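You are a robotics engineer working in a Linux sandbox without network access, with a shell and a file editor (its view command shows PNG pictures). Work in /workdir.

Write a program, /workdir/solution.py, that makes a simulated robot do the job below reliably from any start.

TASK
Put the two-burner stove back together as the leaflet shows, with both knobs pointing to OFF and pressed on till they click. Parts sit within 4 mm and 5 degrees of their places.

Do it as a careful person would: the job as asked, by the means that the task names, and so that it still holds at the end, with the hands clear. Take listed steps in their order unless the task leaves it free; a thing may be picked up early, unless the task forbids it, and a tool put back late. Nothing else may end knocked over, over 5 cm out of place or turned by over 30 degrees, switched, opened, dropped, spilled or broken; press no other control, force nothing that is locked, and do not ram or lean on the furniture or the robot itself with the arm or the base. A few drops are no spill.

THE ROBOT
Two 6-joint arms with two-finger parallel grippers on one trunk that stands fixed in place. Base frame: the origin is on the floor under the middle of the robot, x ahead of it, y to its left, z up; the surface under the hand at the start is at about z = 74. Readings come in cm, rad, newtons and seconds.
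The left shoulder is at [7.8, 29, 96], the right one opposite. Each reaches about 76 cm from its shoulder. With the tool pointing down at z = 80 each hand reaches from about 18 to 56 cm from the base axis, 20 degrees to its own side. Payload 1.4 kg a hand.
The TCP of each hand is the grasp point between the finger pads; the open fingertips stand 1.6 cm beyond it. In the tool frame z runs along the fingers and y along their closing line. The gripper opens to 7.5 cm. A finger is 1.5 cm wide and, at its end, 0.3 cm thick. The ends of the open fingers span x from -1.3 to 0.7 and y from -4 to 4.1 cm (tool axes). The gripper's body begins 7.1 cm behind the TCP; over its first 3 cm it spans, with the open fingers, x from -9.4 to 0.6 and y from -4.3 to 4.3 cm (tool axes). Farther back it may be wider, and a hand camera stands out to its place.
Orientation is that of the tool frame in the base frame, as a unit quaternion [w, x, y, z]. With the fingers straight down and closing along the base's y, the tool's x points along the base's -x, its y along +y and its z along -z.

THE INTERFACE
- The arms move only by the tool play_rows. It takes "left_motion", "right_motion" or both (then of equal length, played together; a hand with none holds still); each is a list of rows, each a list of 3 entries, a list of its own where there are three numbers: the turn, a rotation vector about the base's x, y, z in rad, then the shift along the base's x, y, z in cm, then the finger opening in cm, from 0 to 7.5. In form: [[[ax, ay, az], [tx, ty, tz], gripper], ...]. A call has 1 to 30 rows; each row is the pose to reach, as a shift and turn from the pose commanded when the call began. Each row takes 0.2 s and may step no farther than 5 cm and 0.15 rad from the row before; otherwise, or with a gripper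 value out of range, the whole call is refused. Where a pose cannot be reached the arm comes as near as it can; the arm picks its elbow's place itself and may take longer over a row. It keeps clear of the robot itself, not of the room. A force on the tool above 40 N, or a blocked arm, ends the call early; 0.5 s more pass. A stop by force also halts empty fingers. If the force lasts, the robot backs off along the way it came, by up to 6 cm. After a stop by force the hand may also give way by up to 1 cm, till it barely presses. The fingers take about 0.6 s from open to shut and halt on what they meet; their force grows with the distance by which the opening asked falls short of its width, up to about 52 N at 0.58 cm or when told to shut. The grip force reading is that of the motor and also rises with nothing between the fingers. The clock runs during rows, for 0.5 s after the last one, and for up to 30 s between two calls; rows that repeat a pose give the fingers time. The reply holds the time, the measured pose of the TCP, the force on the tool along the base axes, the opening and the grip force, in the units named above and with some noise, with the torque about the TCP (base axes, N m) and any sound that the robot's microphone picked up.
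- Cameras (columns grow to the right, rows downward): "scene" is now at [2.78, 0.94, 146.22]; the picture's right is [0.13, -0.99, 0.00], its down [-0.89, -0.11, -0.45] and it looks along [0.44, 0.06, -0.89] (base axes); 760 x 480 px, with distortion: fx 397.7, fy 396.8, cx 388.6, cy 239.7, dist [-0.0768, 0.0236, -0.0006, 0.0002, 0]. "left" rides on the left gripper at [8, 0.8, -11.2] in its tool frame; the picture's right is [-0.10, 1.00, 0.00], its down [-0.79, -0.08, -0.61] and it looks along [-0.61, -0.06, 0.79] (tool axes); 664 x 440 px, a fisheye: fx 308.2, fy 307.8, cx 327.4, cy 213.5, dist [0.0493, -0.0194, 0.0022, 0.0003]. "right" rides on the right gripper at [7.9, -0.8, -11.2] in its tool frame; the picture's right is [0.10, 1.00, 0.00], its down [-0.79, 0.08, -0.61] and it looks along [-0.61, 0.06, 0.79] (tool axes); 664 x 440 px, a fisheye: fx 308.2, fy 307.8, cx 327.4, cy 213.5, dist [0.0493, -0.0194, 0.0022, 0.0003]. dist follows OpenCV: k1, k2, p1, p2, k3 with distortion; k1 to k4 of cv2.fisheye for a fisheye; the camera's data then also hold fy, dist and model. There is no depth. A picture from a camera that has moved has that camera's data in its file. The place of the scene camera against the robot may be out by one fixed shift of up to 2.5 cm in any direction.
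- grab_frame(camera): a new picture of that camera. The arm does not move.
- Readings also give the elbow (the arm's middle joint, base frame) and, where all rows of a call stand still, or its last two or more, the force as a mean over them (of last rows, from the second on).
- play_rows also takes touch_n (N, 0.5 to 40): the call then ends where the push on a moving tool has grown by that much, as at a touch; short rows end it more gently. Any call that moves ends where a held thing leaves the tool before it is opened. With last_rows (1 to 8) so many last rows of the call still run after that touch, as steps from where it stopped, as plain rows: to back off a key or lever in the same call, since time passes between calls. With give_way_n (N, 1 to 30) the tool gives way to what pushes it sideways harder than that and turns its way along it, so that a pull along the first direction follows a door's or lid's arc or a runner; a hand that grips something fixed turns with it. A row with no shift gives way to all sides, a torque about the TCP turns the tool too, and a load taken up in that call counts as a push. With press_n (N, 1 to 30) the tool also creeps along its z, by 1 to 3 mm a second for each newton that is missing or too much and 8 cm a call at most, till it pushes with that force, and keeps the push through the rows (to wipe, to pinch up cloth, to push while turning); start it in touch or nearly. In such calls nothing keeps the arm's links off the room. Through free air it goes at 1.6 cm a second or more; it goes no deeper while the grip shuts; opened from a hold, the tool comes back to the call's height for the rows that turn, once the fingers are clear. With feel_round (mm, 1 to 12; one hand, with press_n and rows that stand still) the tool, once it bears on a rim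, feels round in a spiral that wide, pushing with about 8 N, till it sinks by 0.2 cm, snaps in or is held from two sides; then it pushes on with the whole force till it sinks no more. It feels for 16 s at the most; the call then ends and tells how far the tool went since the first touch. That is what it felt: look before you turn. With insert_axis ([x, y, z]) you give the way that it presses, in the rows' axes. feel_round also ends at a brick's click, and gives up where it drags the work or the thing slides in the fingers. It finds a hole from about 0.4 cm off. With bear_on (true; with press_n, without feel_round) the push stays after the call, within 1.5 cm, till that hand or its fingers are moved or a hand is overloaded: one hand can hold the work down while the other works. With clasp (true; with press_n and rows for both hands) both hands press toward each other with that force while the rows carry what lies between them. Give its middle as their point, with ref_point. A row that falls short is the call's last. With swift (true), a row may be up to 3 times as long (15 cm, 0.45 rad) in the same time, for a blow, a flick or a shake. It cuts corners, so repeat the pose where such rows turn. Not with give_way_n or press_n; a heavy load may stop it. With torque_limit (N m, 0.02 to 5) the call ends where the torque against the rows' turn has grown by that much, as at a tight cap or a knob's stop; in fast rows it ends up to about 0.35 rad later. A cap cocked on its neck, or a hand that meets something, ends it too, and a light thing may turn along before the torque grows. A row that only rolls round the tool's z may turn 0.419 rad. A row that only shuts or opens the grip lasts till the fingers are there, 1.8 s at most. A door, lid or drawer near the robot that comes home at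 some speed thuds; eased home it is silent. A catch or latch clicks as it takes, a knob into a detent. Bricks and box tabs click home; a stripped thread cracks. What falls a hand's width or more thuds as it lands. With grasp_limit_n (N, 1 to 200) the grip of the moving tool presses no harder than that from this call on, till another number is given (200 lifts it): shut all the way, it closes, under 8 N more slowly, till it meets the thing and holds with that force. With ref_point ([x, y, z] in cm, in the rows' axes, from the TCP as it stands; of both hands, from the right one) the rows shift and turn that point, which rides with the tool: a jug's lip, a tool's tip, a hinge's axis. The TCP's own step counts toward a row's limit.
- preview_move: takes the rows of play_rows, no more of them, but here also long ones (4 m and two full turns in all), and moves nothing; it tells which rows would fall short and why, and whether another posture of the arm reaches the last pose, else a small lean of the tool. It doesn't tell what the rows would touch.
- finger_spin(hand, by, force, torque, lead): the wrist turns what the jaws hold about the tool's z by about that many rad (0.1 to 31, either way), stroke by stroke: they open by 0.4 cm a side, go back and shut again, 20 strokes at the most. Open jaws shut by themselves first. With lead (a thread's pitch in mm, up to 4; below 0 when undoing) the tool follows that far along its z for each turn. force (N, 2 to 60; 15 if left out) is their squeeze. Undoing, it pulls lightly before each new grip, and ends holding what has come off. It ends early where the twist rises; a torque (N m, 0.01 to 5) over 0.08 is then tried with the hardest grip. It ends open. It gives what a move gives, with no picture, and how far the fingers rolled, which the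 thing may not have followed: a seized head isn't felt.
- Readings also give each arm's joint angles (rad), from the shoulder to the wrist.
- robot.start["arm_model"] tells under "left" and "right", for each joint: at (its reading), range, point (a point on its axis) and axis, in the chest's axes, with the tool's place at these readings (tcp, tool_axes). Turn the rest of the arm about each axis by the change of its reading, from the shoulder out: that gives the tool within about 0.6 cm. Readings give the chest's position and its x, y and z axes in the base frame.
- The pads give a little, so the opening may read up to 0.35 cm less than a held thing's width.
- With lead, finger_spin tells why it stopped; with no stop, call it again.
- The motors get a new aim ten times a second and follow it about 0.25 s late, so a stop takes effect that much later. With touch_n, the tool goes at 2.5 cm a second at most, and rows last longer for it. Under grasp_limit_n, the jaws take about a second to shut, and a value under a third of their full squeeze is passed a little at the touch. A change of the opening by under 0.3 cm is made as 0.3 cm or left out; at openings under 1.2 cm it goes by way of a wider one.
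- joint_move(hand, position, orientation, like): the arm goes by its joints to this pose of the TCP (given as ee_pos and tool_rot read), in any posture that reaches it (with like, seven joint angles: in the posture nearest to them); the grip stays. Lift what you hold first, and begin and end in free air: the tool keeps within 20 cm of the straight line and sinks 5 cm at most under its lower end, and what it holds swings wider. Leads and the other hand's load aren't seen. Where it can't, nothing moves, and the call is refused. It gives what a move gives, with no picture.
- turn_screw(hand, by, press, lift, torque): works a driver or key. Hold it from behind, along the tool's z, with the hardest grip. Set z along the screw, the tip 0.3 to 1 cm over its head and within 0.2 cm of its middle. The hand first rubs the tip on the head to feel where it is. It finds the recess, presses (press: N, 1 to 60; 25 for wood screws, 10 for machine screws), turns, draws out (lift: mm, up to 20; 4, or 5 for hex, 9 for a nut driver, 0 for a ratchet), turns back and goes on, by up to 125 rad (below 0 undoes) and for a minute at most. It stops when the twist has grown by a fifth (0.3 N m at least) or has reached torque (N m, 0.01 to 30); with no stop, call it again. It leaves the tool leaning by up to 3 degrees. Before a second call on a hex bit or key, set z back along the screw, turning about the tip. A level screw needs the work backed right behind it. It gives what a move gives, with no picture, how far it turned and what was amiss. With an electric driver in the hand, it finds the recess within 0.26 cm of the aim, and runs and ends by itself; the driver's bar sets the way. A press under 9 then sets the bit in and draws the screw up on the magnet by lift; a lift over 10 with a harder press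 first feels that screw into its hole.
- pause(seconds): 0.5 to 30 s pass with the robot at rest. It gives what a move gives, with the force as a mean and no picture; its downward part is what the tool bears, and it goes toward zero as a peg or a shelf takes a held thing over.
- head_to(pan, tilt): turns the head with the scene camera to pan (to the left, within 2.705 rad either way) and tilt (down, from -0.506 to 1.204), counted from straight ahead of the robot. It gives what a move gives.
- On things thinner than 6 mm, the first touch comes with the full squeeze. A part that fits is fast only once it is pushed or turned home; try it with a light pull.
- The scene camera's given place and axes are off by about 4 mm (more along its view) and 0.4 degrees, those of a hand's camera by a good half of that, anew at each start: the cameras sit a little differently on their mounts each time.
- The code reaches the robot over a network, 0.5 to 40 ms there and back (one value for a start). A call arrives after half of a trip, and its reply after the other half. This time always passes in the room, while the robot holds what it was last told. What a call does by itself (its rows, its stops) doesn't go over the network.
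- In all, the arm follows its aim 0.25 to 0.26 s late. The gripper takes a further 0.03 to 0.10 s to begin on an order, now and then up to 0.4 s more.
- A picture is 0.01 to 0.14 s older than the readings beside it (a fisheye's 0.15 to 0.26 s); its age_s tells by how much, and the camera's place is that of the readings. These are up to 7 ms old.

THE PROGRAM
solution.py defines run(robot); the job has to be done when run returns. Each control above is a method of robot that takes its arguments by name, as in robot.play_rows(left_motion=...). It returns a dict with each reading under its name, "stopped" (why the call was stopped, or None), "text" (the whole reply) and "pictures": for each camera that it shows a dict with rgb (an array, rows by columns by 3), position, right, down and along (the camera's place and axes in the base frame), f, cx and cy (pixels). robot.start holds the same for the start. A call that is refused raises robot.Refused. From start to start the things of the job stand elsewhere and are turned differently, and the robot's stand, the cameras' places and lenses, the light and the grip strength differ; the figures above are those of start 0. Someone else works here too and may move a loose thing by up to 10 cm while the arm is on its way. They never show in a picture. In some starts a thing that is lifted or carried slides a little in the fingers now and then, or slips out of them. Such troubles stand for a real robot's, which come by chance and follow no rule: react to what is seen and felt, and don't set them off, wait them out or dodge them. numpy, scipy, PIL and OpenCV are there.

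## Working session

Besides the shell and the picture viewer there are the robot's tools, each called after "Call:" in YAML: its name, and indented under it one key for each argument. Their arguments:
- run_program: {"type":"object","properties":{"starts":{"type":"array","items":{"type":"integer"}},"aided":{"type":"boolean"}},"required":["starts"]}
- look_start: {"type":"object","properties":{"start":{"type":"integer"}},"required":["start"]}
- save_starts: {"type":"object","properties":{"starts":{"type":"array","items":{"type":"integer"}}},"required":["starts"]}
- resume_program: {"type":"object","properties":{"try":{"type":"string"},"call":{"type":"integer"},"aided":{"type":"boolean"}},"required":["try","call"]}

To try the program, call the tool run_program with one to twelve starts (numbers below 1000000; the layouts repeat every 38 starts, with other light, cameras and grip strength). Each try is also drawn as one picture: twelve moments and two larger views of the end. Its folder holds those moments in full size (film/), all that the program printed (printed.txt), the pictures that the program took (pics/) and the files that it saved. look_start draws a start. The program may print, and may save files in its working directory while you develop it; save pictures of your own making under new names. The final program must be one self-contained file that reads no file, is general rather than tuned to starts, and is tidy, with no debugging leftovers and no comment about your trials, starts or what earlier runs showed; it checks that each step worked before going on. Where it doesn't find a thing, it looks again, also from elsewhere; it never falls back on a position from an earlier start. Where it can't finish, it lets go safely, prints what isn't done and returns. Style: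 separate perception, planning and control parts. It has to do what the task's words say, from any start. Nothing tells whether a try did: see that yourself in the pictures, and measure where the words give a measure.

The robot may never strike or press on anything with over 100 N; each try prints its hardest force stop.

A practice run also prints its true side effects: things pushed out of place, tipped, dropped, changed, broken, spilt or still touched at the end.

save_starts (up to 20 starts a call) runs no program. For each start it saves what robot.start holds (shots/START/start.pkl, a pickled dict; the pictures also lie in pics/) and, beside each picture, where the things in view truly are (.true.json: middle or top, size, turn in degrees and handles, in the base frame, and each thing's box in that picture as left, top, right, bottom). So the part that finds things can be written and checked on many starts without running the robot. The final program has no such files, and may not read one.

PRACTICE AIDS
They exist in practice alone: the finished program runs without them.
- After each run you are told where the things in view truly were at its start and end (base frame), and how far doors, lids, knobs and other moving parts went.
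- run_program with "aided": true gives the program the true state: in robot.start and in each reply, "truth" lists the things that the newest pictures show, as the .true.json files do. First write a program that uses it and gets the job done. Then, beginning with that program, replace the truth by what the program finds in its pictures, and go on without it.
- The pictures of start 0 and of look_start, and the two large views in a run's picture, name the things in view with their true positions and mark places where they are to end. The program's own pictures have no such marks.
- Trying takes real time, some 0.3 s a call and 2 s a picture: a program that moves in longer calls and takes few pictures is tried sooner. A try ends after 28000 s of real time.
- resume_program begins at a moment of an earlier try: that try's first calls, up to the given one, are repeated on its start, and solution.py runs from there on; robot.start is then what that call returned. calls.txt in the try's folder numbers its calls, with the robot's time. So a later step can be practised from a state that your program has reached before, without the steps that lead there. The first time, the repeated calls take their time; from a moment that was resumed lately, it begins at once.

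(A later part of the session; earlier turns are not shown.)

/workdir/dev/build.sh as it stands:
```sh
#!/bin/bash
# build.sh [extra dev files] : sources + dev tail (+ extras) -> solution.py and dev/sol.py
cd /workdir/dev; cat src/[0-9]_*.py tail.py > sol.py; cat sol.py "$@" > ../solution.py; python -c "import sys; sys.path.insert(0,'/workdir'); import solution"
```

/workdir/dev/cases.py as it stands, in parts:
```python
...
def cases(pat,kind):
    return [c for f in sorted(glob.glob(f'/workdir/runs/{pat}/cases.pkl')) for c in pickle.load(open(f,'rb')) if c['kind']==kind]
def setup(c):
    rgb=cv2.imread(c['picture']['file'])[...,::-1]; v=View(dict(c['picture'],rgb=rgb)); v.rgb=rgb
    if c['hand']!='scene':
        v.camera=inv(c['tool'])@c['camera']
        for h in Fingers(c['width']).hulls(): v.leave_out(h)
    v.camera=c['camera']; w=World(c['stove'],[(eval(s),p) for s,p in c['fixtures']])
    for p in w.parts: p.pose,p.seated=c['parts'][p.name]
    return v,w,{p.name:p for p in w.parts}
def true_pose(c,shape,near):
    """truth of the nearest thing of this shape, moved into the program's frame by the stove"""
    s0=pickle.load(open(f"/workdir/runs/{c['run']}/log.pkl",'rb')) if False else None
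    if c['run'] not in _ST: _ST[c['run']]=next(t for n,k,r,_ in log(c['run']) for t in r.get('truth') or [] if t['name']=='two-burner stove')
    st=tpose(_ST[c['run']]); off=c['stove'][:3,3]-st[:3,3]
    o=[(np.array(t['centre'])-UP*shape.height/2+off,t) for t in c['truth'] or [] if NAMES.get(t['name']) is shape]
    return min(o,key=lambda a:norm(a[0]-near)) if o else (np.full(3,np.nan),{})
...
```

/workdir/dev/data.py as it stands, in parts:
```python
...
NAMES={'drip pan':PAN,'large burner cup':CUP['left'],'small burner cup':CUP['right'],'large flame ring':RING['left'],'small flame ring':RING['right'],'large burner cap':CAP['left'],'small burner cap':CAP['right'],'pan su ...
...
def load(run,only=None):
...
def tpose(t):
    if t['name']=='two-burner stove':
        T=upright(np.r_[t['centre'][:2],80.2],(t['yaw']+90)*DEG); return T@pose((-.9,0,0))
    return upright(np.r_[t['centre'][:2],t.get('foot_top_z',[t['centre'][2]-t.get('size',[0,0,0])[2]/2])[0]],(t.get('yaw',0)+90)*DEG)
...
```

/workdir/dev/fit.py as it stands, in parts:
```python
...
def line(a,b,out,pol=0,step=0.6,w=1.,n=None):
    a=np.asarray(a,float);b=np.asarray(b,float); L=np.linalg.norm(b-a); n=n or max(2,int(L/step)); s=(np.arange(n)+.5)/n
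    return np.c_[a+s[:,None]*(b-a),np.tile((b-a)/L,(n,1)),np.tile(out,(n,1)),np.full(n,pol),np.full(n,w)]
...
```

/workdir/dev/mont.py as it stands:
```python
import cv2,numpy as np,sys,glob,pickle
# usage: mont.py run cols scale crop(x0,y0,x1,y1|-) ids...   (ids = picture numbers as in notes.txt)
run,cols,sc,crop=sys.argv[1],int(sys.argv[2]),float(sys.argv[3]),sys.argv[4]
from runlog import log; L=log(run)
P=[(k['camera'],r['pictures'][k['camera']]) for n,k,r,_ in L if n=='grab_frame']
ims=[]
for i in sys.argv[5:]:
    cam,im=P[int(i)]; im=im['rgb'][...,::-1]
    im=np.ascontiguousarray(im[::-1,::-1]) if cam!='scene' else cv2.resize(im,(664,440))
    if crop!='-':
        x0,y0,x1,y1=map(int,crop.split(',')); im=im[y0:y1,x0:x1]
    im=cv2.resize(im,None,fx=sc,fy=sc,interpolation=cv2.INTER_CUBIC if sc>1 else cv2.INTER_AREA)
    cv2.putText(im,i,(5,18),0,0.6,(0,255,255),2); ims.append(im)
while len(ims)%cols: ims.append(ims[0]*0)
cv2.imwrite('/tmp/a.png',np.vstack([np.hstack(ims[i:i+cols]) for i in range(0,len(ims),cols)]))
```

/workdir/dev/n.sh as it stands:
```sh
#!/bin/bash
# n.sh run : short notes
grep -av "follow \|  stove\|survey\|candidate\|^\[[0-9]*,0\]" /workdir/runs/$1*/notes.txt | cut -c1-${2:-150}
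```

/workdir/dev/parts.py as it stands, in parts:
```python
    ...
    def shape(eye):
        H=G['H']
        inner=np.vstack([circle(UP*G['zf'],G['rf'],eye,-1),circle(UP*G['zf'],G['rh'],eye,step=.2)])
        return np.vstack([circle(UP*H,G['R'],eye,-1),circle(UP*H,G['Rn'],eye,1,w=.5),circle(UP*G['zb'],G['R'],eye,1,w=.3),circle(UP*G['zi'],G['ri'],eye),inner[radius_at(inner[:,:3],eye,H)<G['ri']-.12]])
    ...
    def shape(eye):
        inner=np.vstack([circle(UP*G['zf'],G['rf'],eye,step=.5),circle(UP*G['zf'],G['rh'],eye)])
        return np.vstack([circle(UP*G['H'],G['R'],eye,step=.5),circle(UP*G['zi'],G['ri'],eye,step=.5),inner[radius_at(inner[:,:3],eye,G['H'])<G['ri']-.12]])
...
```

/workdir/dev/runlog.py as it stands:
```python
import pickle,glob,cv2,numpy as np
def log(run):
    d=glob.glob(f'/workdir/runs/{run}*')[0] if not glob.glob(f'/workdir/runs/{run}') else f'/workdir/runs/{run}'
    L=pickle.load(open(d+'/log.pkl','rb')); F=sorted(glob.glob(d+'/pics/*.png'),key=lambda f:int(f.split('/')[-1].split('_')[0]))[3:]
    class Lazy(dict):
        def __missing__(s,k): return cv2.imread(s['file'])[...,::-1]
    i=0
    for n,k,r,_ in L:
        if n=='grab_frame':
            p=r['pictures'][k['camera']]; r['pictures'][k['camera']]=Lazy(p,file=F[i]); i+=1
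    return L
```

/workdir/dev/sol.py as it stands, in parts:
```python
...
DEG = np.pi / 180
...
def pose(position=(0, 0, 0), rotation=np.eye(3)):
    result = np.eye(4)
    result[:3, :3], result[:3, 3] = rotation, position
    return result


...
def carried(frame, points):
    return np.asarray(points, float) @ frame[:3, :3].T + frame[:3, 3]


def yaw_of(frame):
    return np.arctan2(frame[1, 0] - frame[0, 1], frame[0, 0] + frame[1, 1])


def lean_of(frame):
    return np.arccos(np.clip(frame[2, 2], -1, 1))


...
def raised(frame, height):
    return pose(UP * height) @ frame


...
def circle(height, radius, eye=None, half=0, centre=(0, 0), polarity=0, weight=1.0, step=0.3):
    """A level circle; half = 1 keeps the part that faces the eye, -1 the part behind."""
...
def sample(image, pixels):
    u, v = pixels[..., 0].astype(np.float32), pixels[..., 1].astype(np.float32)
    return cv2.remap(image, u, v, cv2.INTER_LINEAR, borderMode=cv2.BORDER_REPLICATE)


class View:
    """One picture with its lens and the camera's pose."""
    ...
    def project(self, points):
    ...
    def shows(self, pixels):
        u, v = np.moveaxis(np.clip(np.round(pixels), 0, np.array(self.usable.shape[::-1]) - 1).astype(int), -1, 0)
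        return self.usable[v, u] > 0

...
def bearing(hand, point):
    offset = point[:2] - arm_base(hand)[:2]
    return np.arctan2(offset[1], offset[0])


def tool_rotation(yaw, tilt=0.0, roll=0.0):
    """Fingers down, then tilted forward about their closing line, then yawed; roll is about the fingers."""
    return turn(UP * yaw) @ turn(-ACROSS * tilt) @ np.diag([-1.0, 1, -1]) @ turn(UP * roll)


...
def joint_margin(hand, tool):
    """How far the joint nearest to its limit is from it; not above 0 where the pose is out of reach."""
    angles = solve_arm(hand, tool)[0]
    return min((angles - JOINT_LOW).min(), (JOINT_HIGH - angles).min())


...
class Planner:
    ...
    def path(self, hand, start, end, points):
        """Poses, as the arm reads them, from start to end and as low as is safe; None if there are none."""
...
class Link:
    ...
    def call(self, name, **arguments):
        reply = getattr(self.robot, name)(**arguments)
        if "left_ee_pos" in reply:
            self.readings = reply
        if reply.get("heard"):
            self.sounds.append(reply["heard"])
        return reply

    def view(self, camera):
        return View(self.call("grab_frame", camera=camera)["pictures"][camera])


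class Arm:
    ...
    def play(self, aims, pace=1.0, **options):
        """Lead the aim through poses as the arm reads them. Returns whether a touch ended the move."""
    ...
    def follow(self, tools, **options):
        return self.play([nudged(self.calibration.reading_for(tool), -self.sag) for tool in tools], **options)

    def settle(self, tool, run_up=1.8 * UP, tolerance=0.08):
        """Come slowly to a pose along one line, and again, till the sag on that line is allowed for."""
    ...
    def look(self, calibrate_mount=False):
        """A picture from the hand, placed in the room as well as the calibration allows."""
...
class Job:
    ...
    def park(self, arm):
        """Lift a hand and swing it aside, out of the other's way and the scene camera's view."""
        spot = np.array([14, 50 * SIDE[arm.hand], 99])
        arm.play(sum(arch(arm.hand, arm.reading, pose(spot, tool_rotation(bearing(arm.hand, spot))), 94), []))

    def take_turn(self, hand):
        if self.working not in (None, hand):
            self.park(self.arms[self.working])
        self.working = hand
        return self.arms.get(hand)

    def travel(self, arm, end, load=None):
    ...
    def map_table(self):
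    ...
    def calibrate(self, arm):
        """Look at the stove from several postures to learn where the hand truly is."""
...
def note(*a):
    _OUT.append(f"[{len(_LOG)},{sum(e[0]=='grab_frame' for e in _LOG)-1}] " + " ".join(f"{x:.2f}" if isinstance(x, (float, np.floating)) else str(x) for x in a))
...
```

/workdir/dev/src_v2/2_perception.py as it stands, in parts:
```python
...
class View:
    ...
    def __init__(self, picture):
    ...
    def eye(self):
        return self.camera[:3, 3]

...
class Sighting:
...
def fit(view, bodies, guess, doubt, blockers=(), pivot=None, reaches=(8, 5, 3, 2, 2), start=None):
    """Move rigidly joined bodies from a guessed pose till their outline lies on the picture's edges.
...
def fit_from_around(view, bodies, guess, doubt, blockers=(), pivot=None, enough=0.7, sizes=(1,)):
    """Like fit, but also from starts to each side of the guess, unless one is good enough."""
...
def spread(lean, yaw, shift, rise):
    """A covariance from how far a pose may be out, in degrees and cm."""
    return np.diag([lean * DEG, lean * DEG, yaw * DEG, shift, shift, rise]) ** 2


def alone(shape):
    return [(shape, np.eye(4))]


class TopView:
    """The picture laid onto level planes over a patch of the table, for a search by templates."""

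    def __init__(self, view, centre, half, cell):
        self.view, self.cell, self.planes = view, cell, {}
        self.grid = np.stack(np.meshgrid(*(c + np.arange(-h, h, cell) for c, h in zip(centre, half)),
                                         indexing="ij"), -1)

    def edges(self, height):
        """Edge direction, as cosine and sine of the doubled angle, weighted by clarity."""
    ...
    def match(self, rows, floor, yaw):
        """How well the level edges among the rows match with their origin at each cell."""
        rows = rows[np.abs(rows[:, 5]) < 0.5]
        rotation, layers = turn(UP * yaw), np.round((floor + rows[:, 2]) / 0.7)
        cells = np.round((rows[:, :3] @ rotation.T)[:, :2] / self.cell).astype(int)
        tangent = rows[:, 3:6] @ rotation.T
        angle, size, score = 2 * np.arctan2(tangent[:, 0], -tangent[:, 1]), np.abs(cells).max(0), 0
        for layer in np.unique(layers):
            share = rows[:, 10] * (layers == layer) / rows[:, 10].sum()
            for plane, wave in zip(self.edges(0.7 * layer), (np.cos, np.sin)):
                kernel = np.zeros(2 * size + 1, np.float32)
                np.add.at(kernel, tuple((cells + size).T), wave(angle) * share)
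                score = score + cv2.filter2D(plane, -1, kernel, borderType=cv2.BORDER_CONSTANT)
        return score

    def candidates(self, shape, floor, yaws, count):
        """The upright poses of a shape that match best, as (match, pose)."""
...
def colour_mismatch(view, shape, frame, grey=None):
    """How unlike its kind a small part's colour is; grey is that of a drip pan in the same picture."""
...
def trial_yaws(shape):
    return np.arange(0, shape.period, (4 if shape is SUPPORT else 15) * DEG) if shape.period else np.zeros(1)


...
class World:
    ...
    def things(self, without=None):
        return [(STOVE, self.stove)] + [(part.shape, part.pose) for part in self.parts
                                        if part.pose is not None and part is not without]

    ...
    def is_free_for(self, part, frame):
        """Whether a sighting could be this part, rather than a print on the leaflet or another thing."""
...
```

View /workdir/runs/014_start10/film.png

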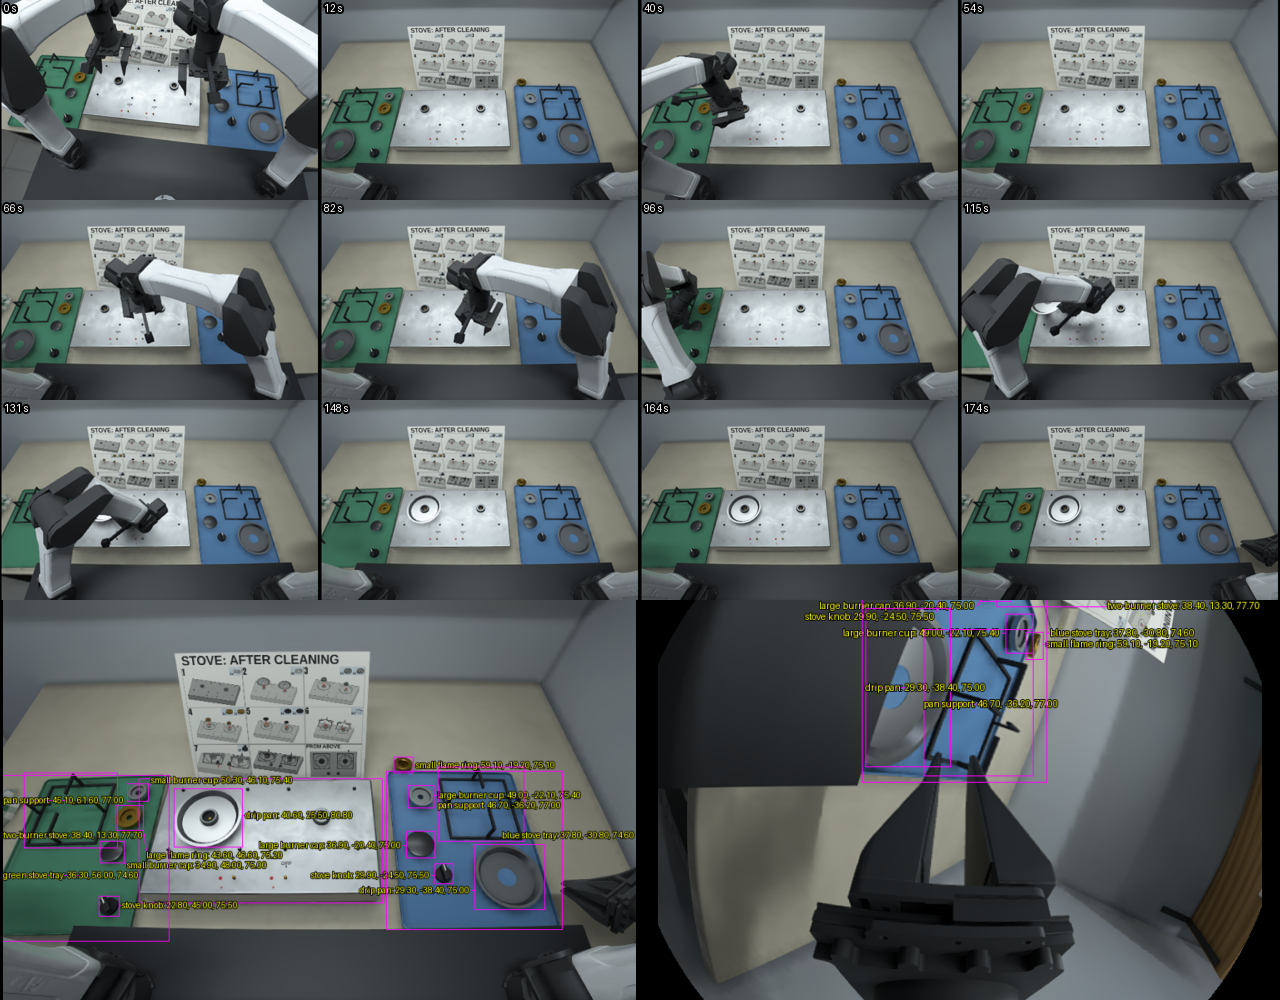

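```bash
cd /workdir/dev; cat > /tmp/t9.py <<'E'
import sys; sys.path.insert(0,'/workdir/dev')
from cases import *
V=load('014_start10',[0,17,18,9]); 
def box(v,lo,hi,col):
    im=v.rgb.copy() if not hasattr(v,'im') else v.im
    c=np.array([lo,hi])
    for a in range(3):
        for i,j in product((0,1),repeat=2):
            p=np.zeros((80,3)); p[:,a]=np.linspace(lo[a],hi[a],80); p[:,(a+1)%3]=c[i,(a+1)%3]; p[:,(a+2)%3]=c[j,(a+2)%3]
            for q,z in zip(v.project(p),((p-v.eye)@v.camera[:3,2])):
                if z>0 and np.abs(q).max()<2000: cv2.circle(im,tuple(q.round().astype(int)),1,col,-1)
    v.im=im
ims=[]
for i in (0,17,9):
    v=V[i]; v.im=np.clip(255*(v.rgb/255)**.6,0,255).astype(np.uint8)
    box(v,(-12,-40,84),(15,40,89.3),(255,0,0)); ims.append(cv2.resize(v.im,(664,440)))
s=pickle.load(open('/workdir/shots/10/start.pkl','rb')); v=View(s['pictures']['scene']); v.rgb=s['pictures']['scene']['rgb']; v.im=np.clip(255*(v.rgb/255)**.6,0,255).astype(np.uint8); box(v,(-12,-40,84),(15,40,89.3),(255,0,0)); ims.append(cv2.resize(v.im,(664,440)))
cv2.imwrite('/tmp/a.png',np.vstack([np.hstack(ims[:2]),np.hstack(ims[2:])])[...,::-1])
print({k:v for k,v in s['arm_model']['right'].items()})
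E
python /tmp/t9.py | cut -c1-900
```

```text
{'at': [0.77615, 0.3276, 0.0, 1.29643, 1.51215, 1.57394, 0.77178], 'range': [[-2.58309, 3.01942], [-1.53589, 2.05949], [0.0, 0.0], [0.03491, 3.05433], [-1.53589, 1.53589], [0.03491, 3.10669], [-2.05949, 2.05949]], 'point': [[6.0, -30.0, -4.09], [7.43, -28.6, 0.0], [7.43, -28.6, 0.0], [13.49, -22.64, 25.0], [31.18, -5.28, 29.68], [34.02, -2.49, 22.3], [31.23, -5.25, 18.75]], 'axis': [[0.0, 0.0, 1.0], [-0.7005, 0.7136, 0.0], [0.0, 0.0, 0.0], [-0.7005, 0.7136, 0.0], [-0.7005, 0.7136, 0.0], [-0.7136, -0.7005, -0.0053], [0.006, 0.0015, -1.0]], 'slides': [False, False, False, False, False, False, False], 'tcp': [26.91, -5.25, 5.62], 'tool_axes': [[-1.0, -0.0043, -0.006], [-0.0043, 1.0, 0.0014], [0.006, 0.0015, -1.0]]}
```

View /tmp/a.png

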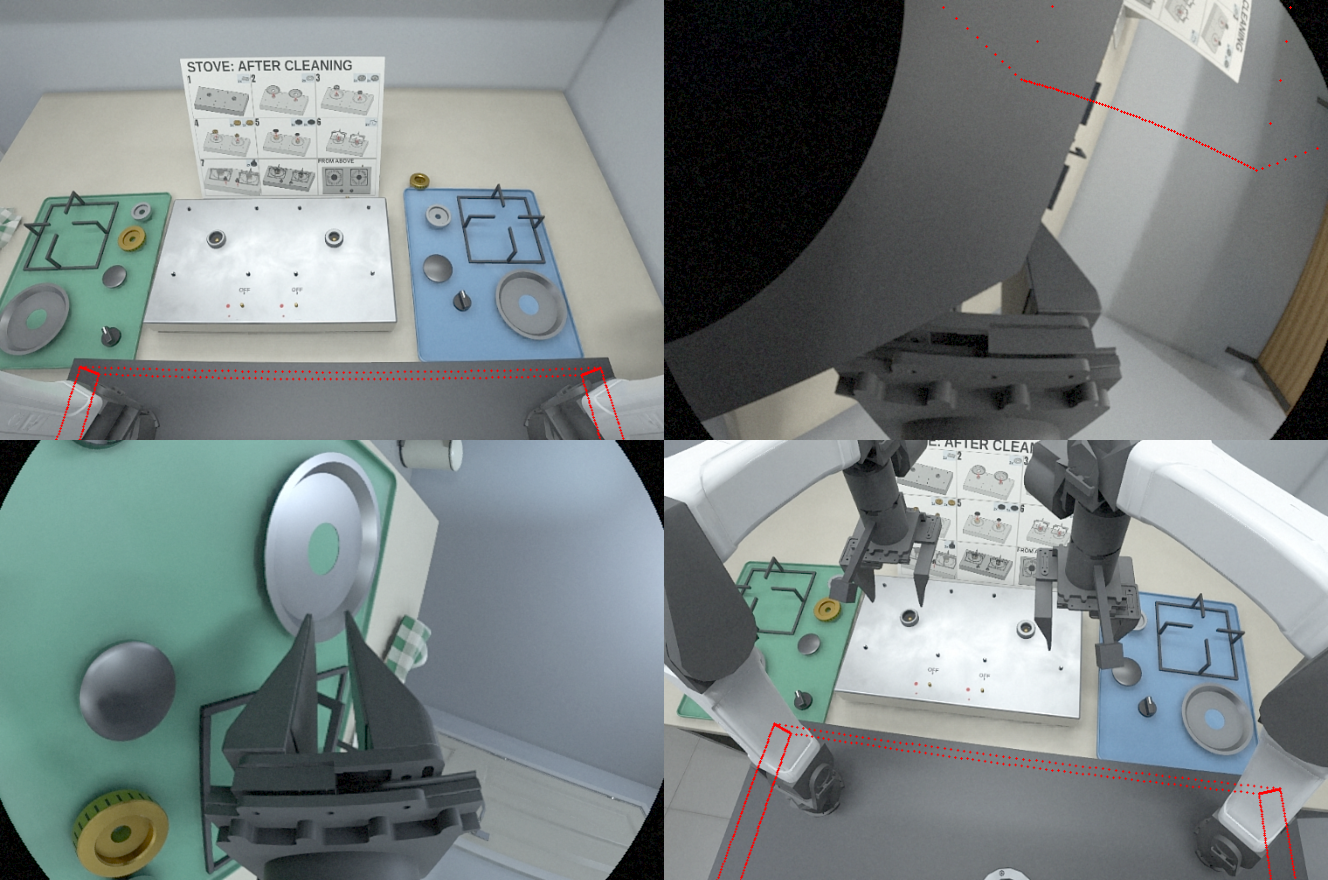

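```bash
cd /workdir/dev; cat > /tmp/t9.py <<'E'
import sys; sys.path.insert(0,'/workdir/dev')
from cases import *
import os
tiles=[]
for run in sorted(glob.glob('/workdir/runs/014*'))+sorted(glob.glob('/workdir/runs/007*')):
    run=os.path.basename(run); V=load(run,[0,1,2] if run[:3]=='007' else [0]); v=[x for x in V[:3] if x is not None and x.cam=='scene']; v=min(v,key=lambda v:abs(v.camera[1,2]))
    st=tpose(next(t for t in v.truth if t['name']=='two-burner stove'))
    X,Y=np.meshgrid(np.arange(100,-10,-.5),np.arange(100,-100,-.5),indexing='ij')
    px=v.project(np.dstack([X,Y,0*X+74])); im=np.clip(255*(sample(v.image,px)/255)**.8,0,255).astype(np.uint8)*v.shows(px)[...,None]
    im=np.ascontiguousarray(im)
    for y in (-60,-70,-80): cv2.line(im,(int((100-y)*2),0),(int((100-y)*2),220),(255,0,0),1)
    cv2.putText(im,f"{run[9:]} {st[0,3]:.0f},{st[1,3]:.0f},{yaw_of(st)/DEG:.0f}",(5,18),0,.6,(255,255,0),2); tiles.append(im)
cv2.imwrite('/tmp/a.png',np.vstack([np.hstack(tiles[i:i+4]) for i in range(0,16,4)])[...,::-1])
v=load('014_start10',[0])[0]
from scipy.optimize import least_squares
for px in ((75*760/664,359*480/440),(609*760/664,358*480/440)):
    print([least_squares(lambda p:v.project(np.r_[p,z])-px,[15,0]).x for z in (89.3,88,86)])
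E
python /tmp/t9.py | cut -c1-900
```

```text
[array([16.05, 41.17]), array([16.33, 42.1 ]), array([16.75, 43.52])]
[array([ 16.33, -41.93]), array([ 16.62, -42.88]), array([ 17.05, -44.33])]
```

View /tmp/a.png

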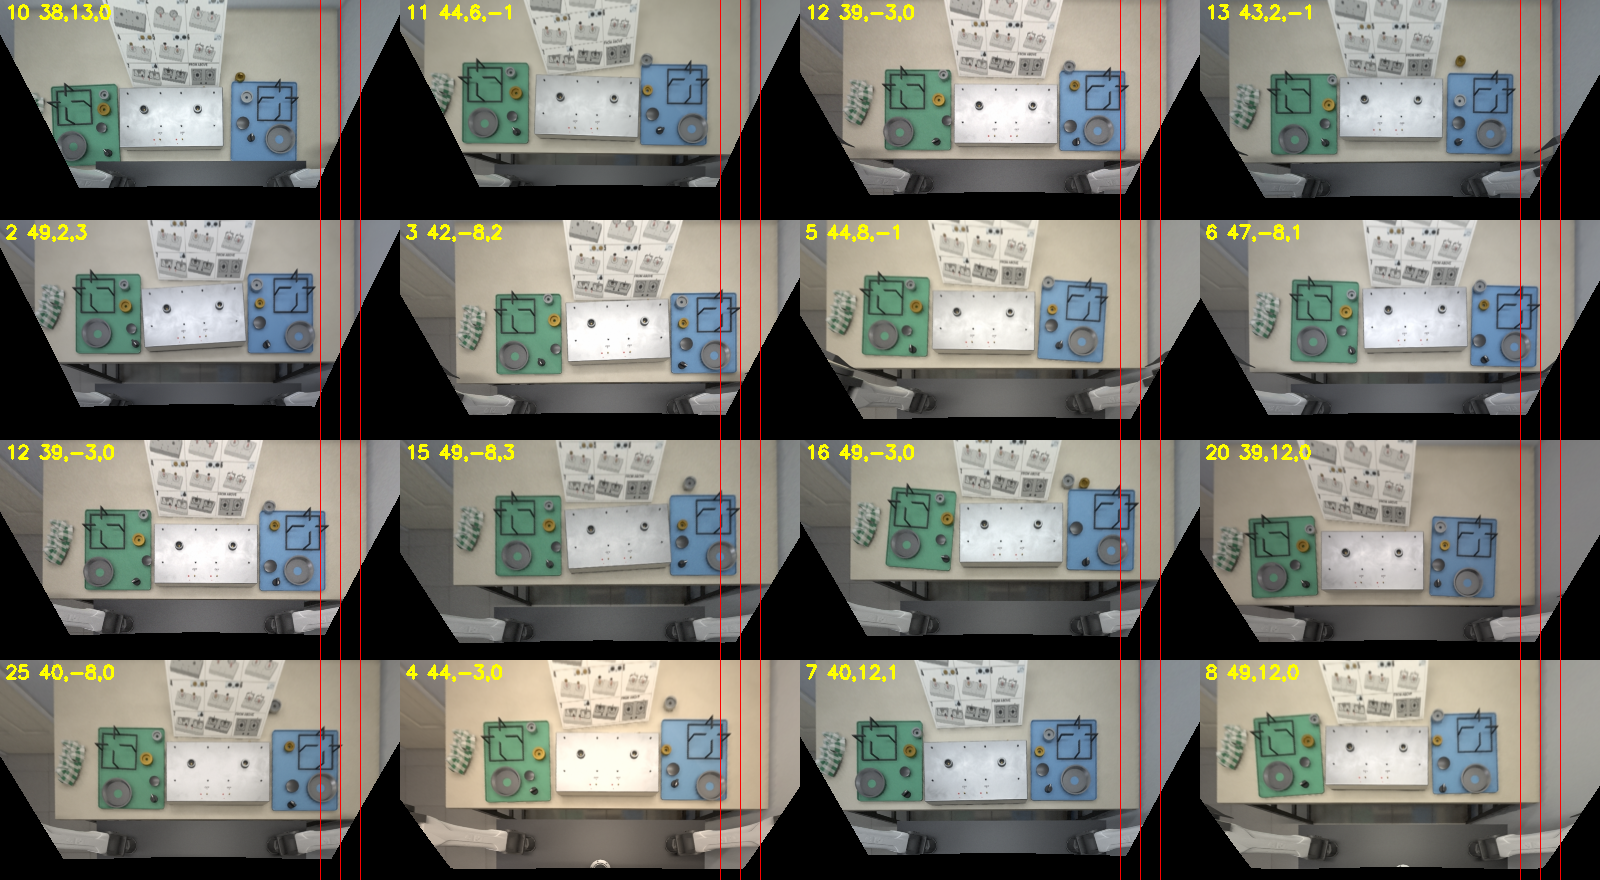

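```bash
cd /workdir/dev; cat > /tmp/t9.py <<'E'
import sys; sys.path.insert(0,'/workdir/dev')
from cases import *
import os
for run in sorted(glob.glob('/workdir/runs/014*')):
    run=os.path.basename(run); S={}
    for n,k,r,_ in log(run):
        for t in r.get('truth') or []:
            if t['name'] not in NAMES: S.setdefault(t['name'],t)
    st=np.array(S['two-burner stove']['centre'])
    print(run,[(n,(np.array(t['centre'])-st*[1,1,0]).round().tolist(),t.get('size') if run[-1]=='2' else '') for n,t in S.items() if 'stove' not in n])
E
python /tmp/t9.py | cut -c1-400; python mont.py 014_start10 2 1 - 9 10
```

```text
014_start10 [('roti cloth', [2.0, 70.0, 75.0], '')]
014_start11 [('roti cloth', [6.0, 72.0, 75.0], '')]
014_start12 [('roti cloth', [6.0, 71.0, 75.0], None)]
014_start13 [('roti cloth', [2.0, 71.0, 75.0], '')]
014_start2 [('roti cloth', [6.0, 71.0, 75.0], None)]
014_start3 [('roti cloth', [3.0, 71.0, 75.0], '')]
014_start5 [('roti cloth', [5.0, 70.0, 75.0], '')]
014_start6 [('roti cloth', [3.0, 71.0, 75.0], '')]
```

View /tmp/a.png

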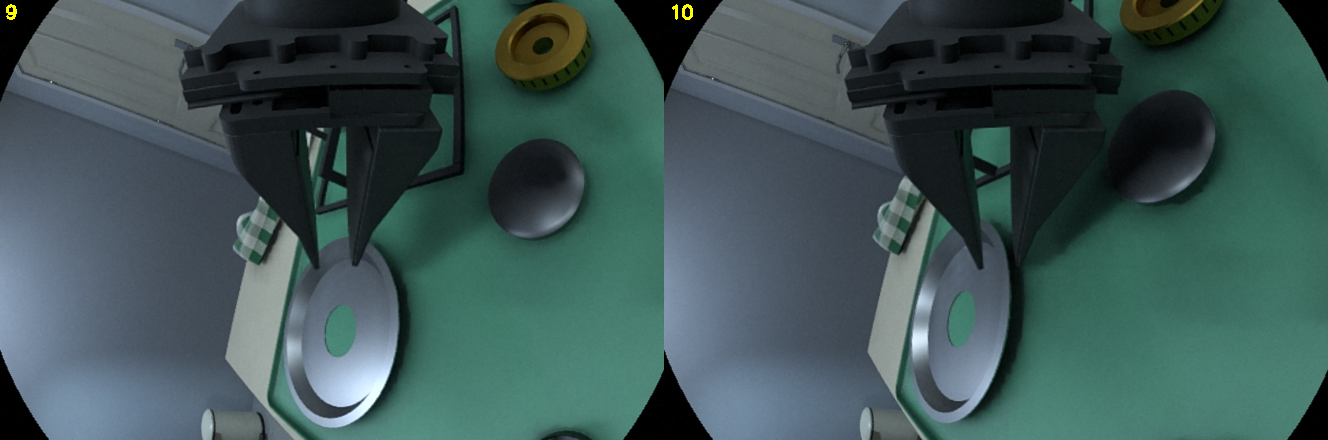

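```bash
cd /workdir; cat > /tmp/t3.py <<'E'
import json,glob,numpy as np
for s in range(26):
    T={}
    for f in glob.glob(f'shots/{s}/pics/*.true.json'):
        d=json.load(open(f)); d=d if isinstance(d,list) else d.get('things',d)
        for t in d: T[t['name'],t['centre'][1]<0 if t['name'] in('pan support','drip pan','stove knob') else 0]=t
    if ('blue stove tray',0) not in T: print(s,'no tray'); continue
    tr=T['blue stove tray',0]; a=np.radians(tr['yaw']+90); R=np.array([[np.cos(a),-np.sin(a)],[np.sin(a),np.cos(a)]])
    out=[]
    for (n,_),t in T.items():
        if not any(w in n for w in ('cup','ring','cap','knob','support')): continue
        r={'large burner cup':2.9,'small flame ring':2.4}.get(n,0)
        c=np.array(t['centre']); l=(c[:2]-tr['centre'][:2])@R; d=min(np.hypot(c[0]-6,c[1]+30),np.hypot(c[0]-6,c[1]-30))
        if (r and l[0]>16) or d>61: out.append(f"{n.split()[0][0]}-{n.split()[-1]} {c[0]:.0f},{c[1]:.0f} "+(f"ty {l[1]:.0f} gap {l[0]-19.5-r:.1f} " if r else '')+f"d {d:.1f} t{t.get('tilt')}")
    print(s,'tray',np.round(tr['centre'][:2]).tolist(),out, [n for n in('large burner cup','small flame ring') if (n,0) not in T] or '')
E
python /tmp/t3.py
```

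```text
0 tray [42.0, -35.0] [] 
1 tray [47.0, -47.0] ['l-cup 73,-32 ty 14 gap 3.3 d 66.7 t0'] 
2 tray [53.0, -40.0] [] 
3 tray [43.0, -50.0] [] 
4 tray [48.0, -46.0] [] ['large burner cup']
5 tray [47.0, -35.0] ['l-cup 65,-23 ty 13 gap -5.4 d 59.7 t0'] 
6 tray [46.0, -52.0] ['l-cup 64,-40 ty 13 gap -4.4 d 59.3 t0'] 
7 tray [48.0, -30.0] [] 
8 tray [53.0, -30.0] ['l-cup 71,-17 ty 13 gap -4.7 d 66.0 t0', 'p-support 61,62 d 63.1 t0', 's-cup 69,42 d 64.1 t0'] 
9 tray [43.0, -40.0] ['s-ring 65,-30 ty 11 gap 0.4 d 59.3 t0'] 
10 tray [38.0, -31.0] ['s-ring 59,-19 ty 12 gap -0.8 d 54.2 t12'] 
11 tray [48.0, -36.0] ['l-cup 69,-22 ty 14 gap -1.5 d 63.4 t5'] 
12 tray [43.0, -46.0] ['l-cup 64,-34 ty 12 gap -1.6 d 57.9 t5'] 
13 tray [42.0, -41.0] ['s-ring 68,-32 ty 10 gap 3.4 d 61.9 t0'] 
14 tray [48.0, -36.0] ['s-ring 72,-19 ty 17 gap 2.2 d 66.5 t0'] 
15 tray [53.0, -50.0] ['l-cup 78,-44 ty 7 gap 2.4 d 73.1 t0', 'p-support 62,-56 d 61.7 t0'] 
16 tray [53.0, -47.0] ['l-cup 76,-31 ty 16 gap 0.6 d 70.5 t0', 's-cup 68,31 d 62.0 t0', 's-ring 76,-39 ty 8 gap 0.4 d 70.1 t0'] 
17 tray [48.0, -41.0] ['l-cup 65,-29 ty 12 gap -4.7 d 58.9 t0'] 
18 tray [42.0, -46.0] [] 
19 tray [48.0, -40.0] [] 
20 tray [43.0, -32.0] [] 
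21 tray [53.0, -35.0] ['p-support 62,55 d 61.2 t0'] 
22 no tray
23 tray [44.0, -46.0] ['l-cup 68,-33 ty 13 gap 1.8 d 61.8 t0'] 
24 tray [43.0, -51.0] [] 
25 tray [43.0, -50.0] ['l-cup 73,-35 ty 15 gap 8.0 d 67.6 t0'] 
```

```bash
cd /workdir/dev; grep -ah "snap" ../runs/01[34]*/notes.txt | cut -c1-200; grep -a -B3 -A3 "snap" ../runs/013*/notes.txt | grep -av "follow\|stove  *\[\|  stove" | cut -c1-130 | head -20; cat > exp3.py <<'E'
def _run(robot):
    job = Job(robot)
    for arm in job.arms.values(): job.park(arm)
    job.map_table(); arm = job.take_turn('left'); job.calibrate(arm); w = job.world
    cam = carried(w.stove, (-9.5, -18, 0))
    yaw = bearing('left', cam) - 10 * DEG
    for tilt in (44, 50, 56, 62):
        R = tool_rotation(yaw, tilt * DEG); t = tilt * DEG
        tool = pose(cam - R @ (9.5, 0, -11.5), R); tool[2, 3] = w.stove[2, 3] - (9.3 * np.cos(t) - 10.2 * np.sin(t))
        note('tilt', tilt, tool[:3, 3], joint_margin('left', tool))
        try:
            arm.opening = 3
            if tilt == 44: job.travel(arm, raised(tool, 6))
            arm.follow([raised(tool, 5)]); view = arm.look()
            arm.settle(raised(tool, 1.5), tolerance=0.3)
            touched = arm.follow([raised(tool, -3)], pace=0.05, touch_n=12)
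            job.link.call('pause', seconds=1); T = arm.tool
            note('  touched', touched, 'tcp above plate', T[2, 3] - w.stove[2, 3], 'model', tool[2, 3] - w.stove[2, 3], 'tilt', np.arccos(-T[2, 2]) / DEG, job.link.readings['left_contact_force'])
            job.link.view('scene'); job.link.view('left')
            arm.play([raised(arm.reading, 4)])
        except Setback as e: note('setback', e)
E
./build.sh exp3.py
```

```text
[417,98]    !! play_rows  ['heard: snap']
heard: snap
[447,105]    !! play_rows  ['heard: snap']
heard: snap
[396,95]    !! play_rows  ['heard: snap']
[459,110]    !! play_rows  ['heard: snap']
[415,98]   servo [-0.09  0.29 -0.3  -0.03  0.01 -0.1 ]
[416,98]   down [ 0.11 -0.05  0.29  0.04  0.02  0.08] False [-0.3, 0.8, 10.8]
[417,98]    !! play_rows  ['heard: snap']
[417,98]   pressed .19, -0.047, 0.0, 1.826, 1.361, 1.571, -0.002]
right_elbow: [6.3, -30.7, 122.4]
left joints allow a turn about the tool's z of: [2.618, -1.571]
chest position: [0.0, -0.01, 95.99]
chest axes: [[1.0, 0.0, 0.0002], [0.0, 1.0, 0.0001], [-0.0002, -0.0001, 1.0]]
head pan, tilt: [0.002, 1.002]
heard: snap
[419,99]   down [-0.1   0.05  0.18  0.01 -0.    0.02] False [0.3, -0.2, 20.3]
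--
[445,105]   servo [-0.15 -0.16 -0.28  0.02  0.01 -0.03]
[446,105]   down [ 0.03 -0.19  0.29 -0.01  0.01  0.06] False [-0.3, -0.9, 6.9]
[447,105]    !! play_rows  ['heard: snap']
[447,105]   pressed s: [0.918, 0.634, 0.0, 1.595, 0.88, 1.553, 0.991]
right_elbow: [16.71, -16.02, 117.29]
right joints allow a turn about the tool's z of: [1.047, -3.142]
chest position: [0.0, -0.0, 95.99]
chest axes: [[1.0, 0.0, 0.0001], [0.0, 1.0, 0.0], [-0.0001, 0.0, 1.0]]
```

Call:
run_program:
  starts: [0]
  aided: true

```text
start 0: the program ran to its end; ended at 110 s after 55 calls; force stops 0; side effects: none; picture: runs/015_start0/film.png
truly, at the start (base frame, cm): two-burner stove middle [38.4, 7.1, 77.7], turned -93.0 degrees; drip pan middle [30.8, 56.3, 75.0], turned -177.0 degrees; large burner cup middle [58.2, -26.7, 75.4], turned 15.0 degrees; large flame ring middle [47.2, 38.1, 75.2], turned 119.0 degrees; large burner cap middle [37.6, -24.6, 75.0], turned -91.0 degrees; pan support middle [51.7, 55.8, 77.0], turned -90.0 degrees; drip pan middle [32.3, -40.4, 75.0], turned -91.0 degrees; small burner cup middle [58.1, 41.2, 75.4], turned -5.0 degrees; small flame ring middle [46.8, -24.8, 75.2], turned -91.0 degrees; small burner cap middle [38.0, 40.0, 75.0], turned -90.0 degrees; pan support middle [51.1, -40.6, 77.0], turned -91.0 degrees; stove knob middle [28.8, 40.0, 75.5], turned -55.0 degrees; stove knob middle [26.7, -28.7, 75.5], turned 8.0 degrees; blue stove tray middle [42.2, -35.1, 74.6], turned -91.0 degrees; stove leaflet middle [69.8, 11.0, 87.3], turned -85.0 degrees
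truly, at the end (base frame, cm): two-burner stove middle [38.4, 7.1, 77.7], turned -93.0 degrees; drip pan middle [30.8, 56.3, 75.0], turned -177.0 degrees; large burner cup middle [58.2, -26.7, 75.4], turned 15.0 degrees; large flame ring middle [47.2, 38.1, 75.2], turned 119.0 degrees; large burner cap middle [37.6, -24.6, 75.0], turned -91.0 degrees; pan support middle [51.7, 55.8, 77.0], turned -90.0 degrees; drip pan middle [32.3, -40.4, 75.0], turned -91.0 degrees; small burner cup middle [58.1, 41.2, 75.4], turned -5.0 degrees; small flame ring middle [46.8, -24.8, 75.2], turned -91.0 degrees; small burner cap middle [38.0, 40.0, 75.0], turned -90.0 degrees; pan support middle [51.1, -40.6, 77.0], turned -91.0 degrees; stove knob middle [28.8, 40.0, 75.5], turned -55.0 degrees; stove knob middle [26.7, -28.7, 75.5], turned 8.0 degrees; blue stove tray middle [42.2, -35.1, 74.6], turned -91.0 degrees
```

```bash
cd /workdir/dev; ./n.sh 015 | tail -14; python mont.py 015 4 1 200,100,560,380 6 9 12 15 7 10 13 16
```

```text
[16,4] calibrate left 0.78 [0.05 0.01 0.17 0.09 0.2  0.02]
[16,4] tilt 44 [ 29.85 -25.68  81.71] 0.81
[22,5]    !! play_rows stopped in row 27 (left hand): the force on the tool changed by as much as was asked []
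[23,5]   touched True tcp above plate -1.35 model 0.40 tilt 43.66 [1.4, -3.0, 3.5]
[26,7] tilt 50 [ 29.88 -25.77  83.15] 0.96
[32,8]    !! play_rows stopped in row 26 (left hand): the force on the tool changed by as much as was asked []
[33,8]   touched True tcp above plate 0.17 model 1.84 tilt 50.06 [-1.4, 2.9, 5.0]
[36,10] tilt 56 [ 29.86 -25.7   84.57] 1.10
[42,11]    !! play_rows stopped in row 24 (left hand): the force on the tool changed by as much as was asked []
[43,11]   touched True tcp above plate 1.77 model 3.26 tilt 55.91 [-1.4, 3.3, 0.3]
[46,13] tilt 62 [ 29.79 -25.48  85.95] 1.21
[51,14]    !! play_rows stopped in row 24 (left hand): the force on the tool changed by as much as was asked []
[52,14]   touched True tcp above plate 3.55 model 4.64 tilt 62.29 [1.6, -3.6, 1.8]
[55,16] cpu 27.86
```

View /tmp/a.png

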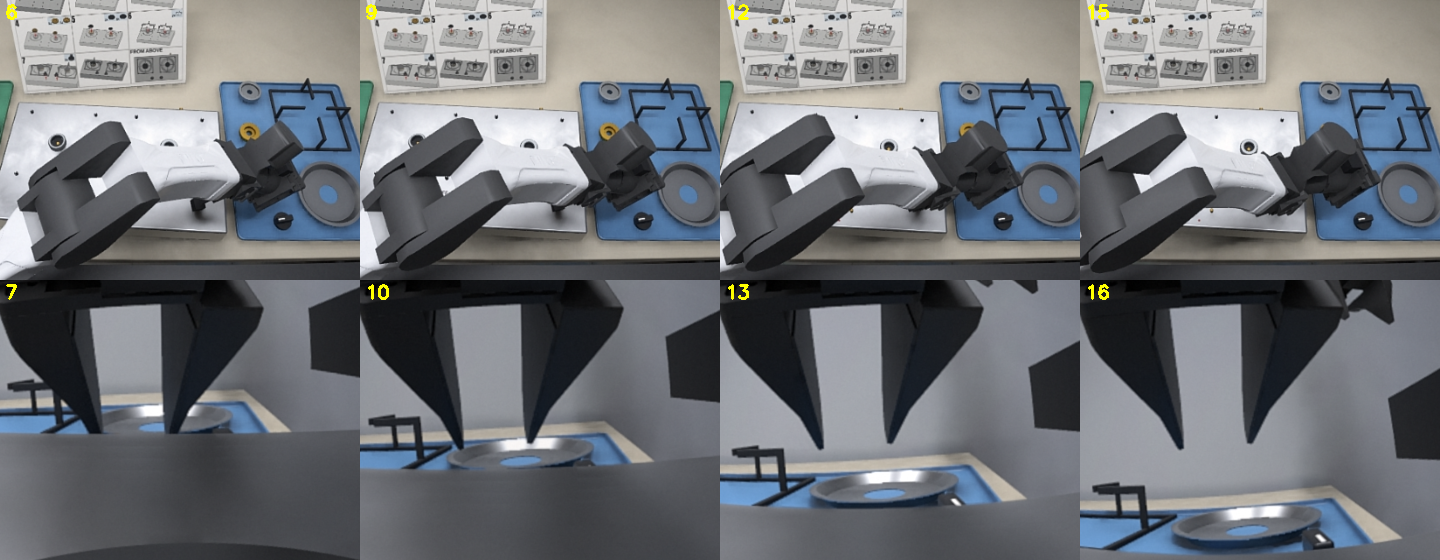

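```bash
cd /workdir/dev
python - <<'E'
p='src/2_perception.py'; s=open(p).read()
s=s.replace("np.round((floor + rows[:, 2]) / 0.7)","np.round((floor + rows[:, 2]) / self.layer)").replace("self.edges(0.7 * layer)","self.edges(self.layer * layer)")
s=s.replace('''    def __init__(self, view, centre, half, cell):
        self.view, self.cell, self.planes = view, cell, {}
''','''    def __init__(self, view, centre, half, cell):
        self.view, self.cell, self.planes = view, cell, {}
        self.layer = 0.2 if view.fisheye else 0.7       # a low camera needs the planes closer together
''')
open(p,'w').write(s)
E
./build.sh; cat > /tmp/t10.py <<'E'
import sys,time; sys.path.insert(0,'/workdir/dev')
from cases import *
R={}
seen=set()
for c in cases('01[34]*','find'):
    v,w,P=setup(c); p=P[c['name']]; shape=p.shape; tp,t=true_pose(c,shape,p.pose[:3,3])
    key=c['run'],c['name'],tuple(np.round(c['camera'][:3,3]/2))
    if key in seen: continue
    seen.add(key); t0=time.time()
    blockers=w.things(without=p); doubt=spread(4,8,.6,.5)
    top=TopView(v,p.pose[:2,3],np.full(2,13+shape.radius),.15)
    G=[g for f in (-.6,0,.6) for _,g in top.candidates(shape,p.pose[2,3]+f,trial_yaws(shape),3)]
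    S=[fit(v,alone(shape),g,doubt,blockers) for g in G]
    near=fit_from_around(v,alone(shape),p.pose,doubt,blockers)
    good=[s for s in S if norm((s.pose[:3,3]-tp)[:2])<2.5]; bad=[s for s in S if norm((s.pose[:3,3]-tp)[:2])>=2.5 and s.seen>.3 and w.is_free_for(p,s.pose) and colour_mismatch(v,shape,s.pose)<.5]
    b=max(good,key=lambda s:s.score,default=Sighting(np.eye(4)))
    R.setdefault(c['name'].split()[-1],[]).append((b.score,near.score,max([s.score for s in bad],default=0),lean_of(b.pose)/DEG,b.seen,time.time()-t0))
    if min(b.score,near.score)<.55: print(c['run'],c['pic'],c['name'],np.array(R[c['name'].split()[-1]][-1]),b.pose[:3,3]-tp)
for k,a in R.items():
    a=np.array(a); print(k,len(a),'search',np.sort(a[:,0])[:4],'near',np.sort(a[:,1])[:4],'false',np.sort(a[:,2])[-3:],'lean',np.sort(a[:,3])[-3:],'t',a[:,5].mean())
E
python /tmp/t10.py
```

```text
014_start10 17 right drip pan [0.   0.01 0.06 0.   0.   1.37] [-29.89  38.47 -75.39]
014_start13 37 large burner cup [0.65 0.11 0.26 1.12 1.   0.77] [ 0.15 -0.35  0.2 ]
014_start13 65 small flame ring [0.76 0.25 0.   1.46 1.   0.88] [ 0.51 -0.11 -0.06]
014_start6 35 small burner cup [0.75 0.21 0.22 1.61 1.   0.87] [ 1.99 -0.31  0.33]
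014_start6 36 small burner cup [0.74 0.21 0.19 1.4  1.   1.38] [ 0.68  0.41 -0.08]
pan 23 search [0.   0.57 0.58 0.59] near [0.01 0.57 0.58 0.58] false [0.28 0.3  0.33] lean [1.77 1.84 1.99] t 1.0164220955060876
cup 14 search [0.65 0.65 0.65 0.67] near [0.11 0.21 0.21 0.65] false [0.22 0.23 0.26] lean [1.99 2.14 3.6 ] t 0.7307748453957694
ring 10 search [0.76 0.79 0.8  0.81] near [0.25 0.78 0.8  0.81] false [0. 0. 0.] lean [1.52 1.84 1.96] t 0.46412019729614257
cap 5 search [0.76 0.78 0.79 0.82] near [0.71 0.76 0.78 0.79] false [0.22 0.29 0.35] lean [1.32 1.47 1.63] t 0.3606961727142334
support 4 search [0.88 0.89 0.89 0.9 ] near [0.88 0.89 0.89 0.9 ] false [0.41 0.42 0.42] lean [0.68 0.83 1.48] t 4.569150865077972
knob 7 search [0.8  0.82 0.84 0.84] near [0.79 0.82 0.84 0.85] false [0.36 0.48 0.5 ] lean [0.85 0.95 1.21] t 1.1121684142521449
```

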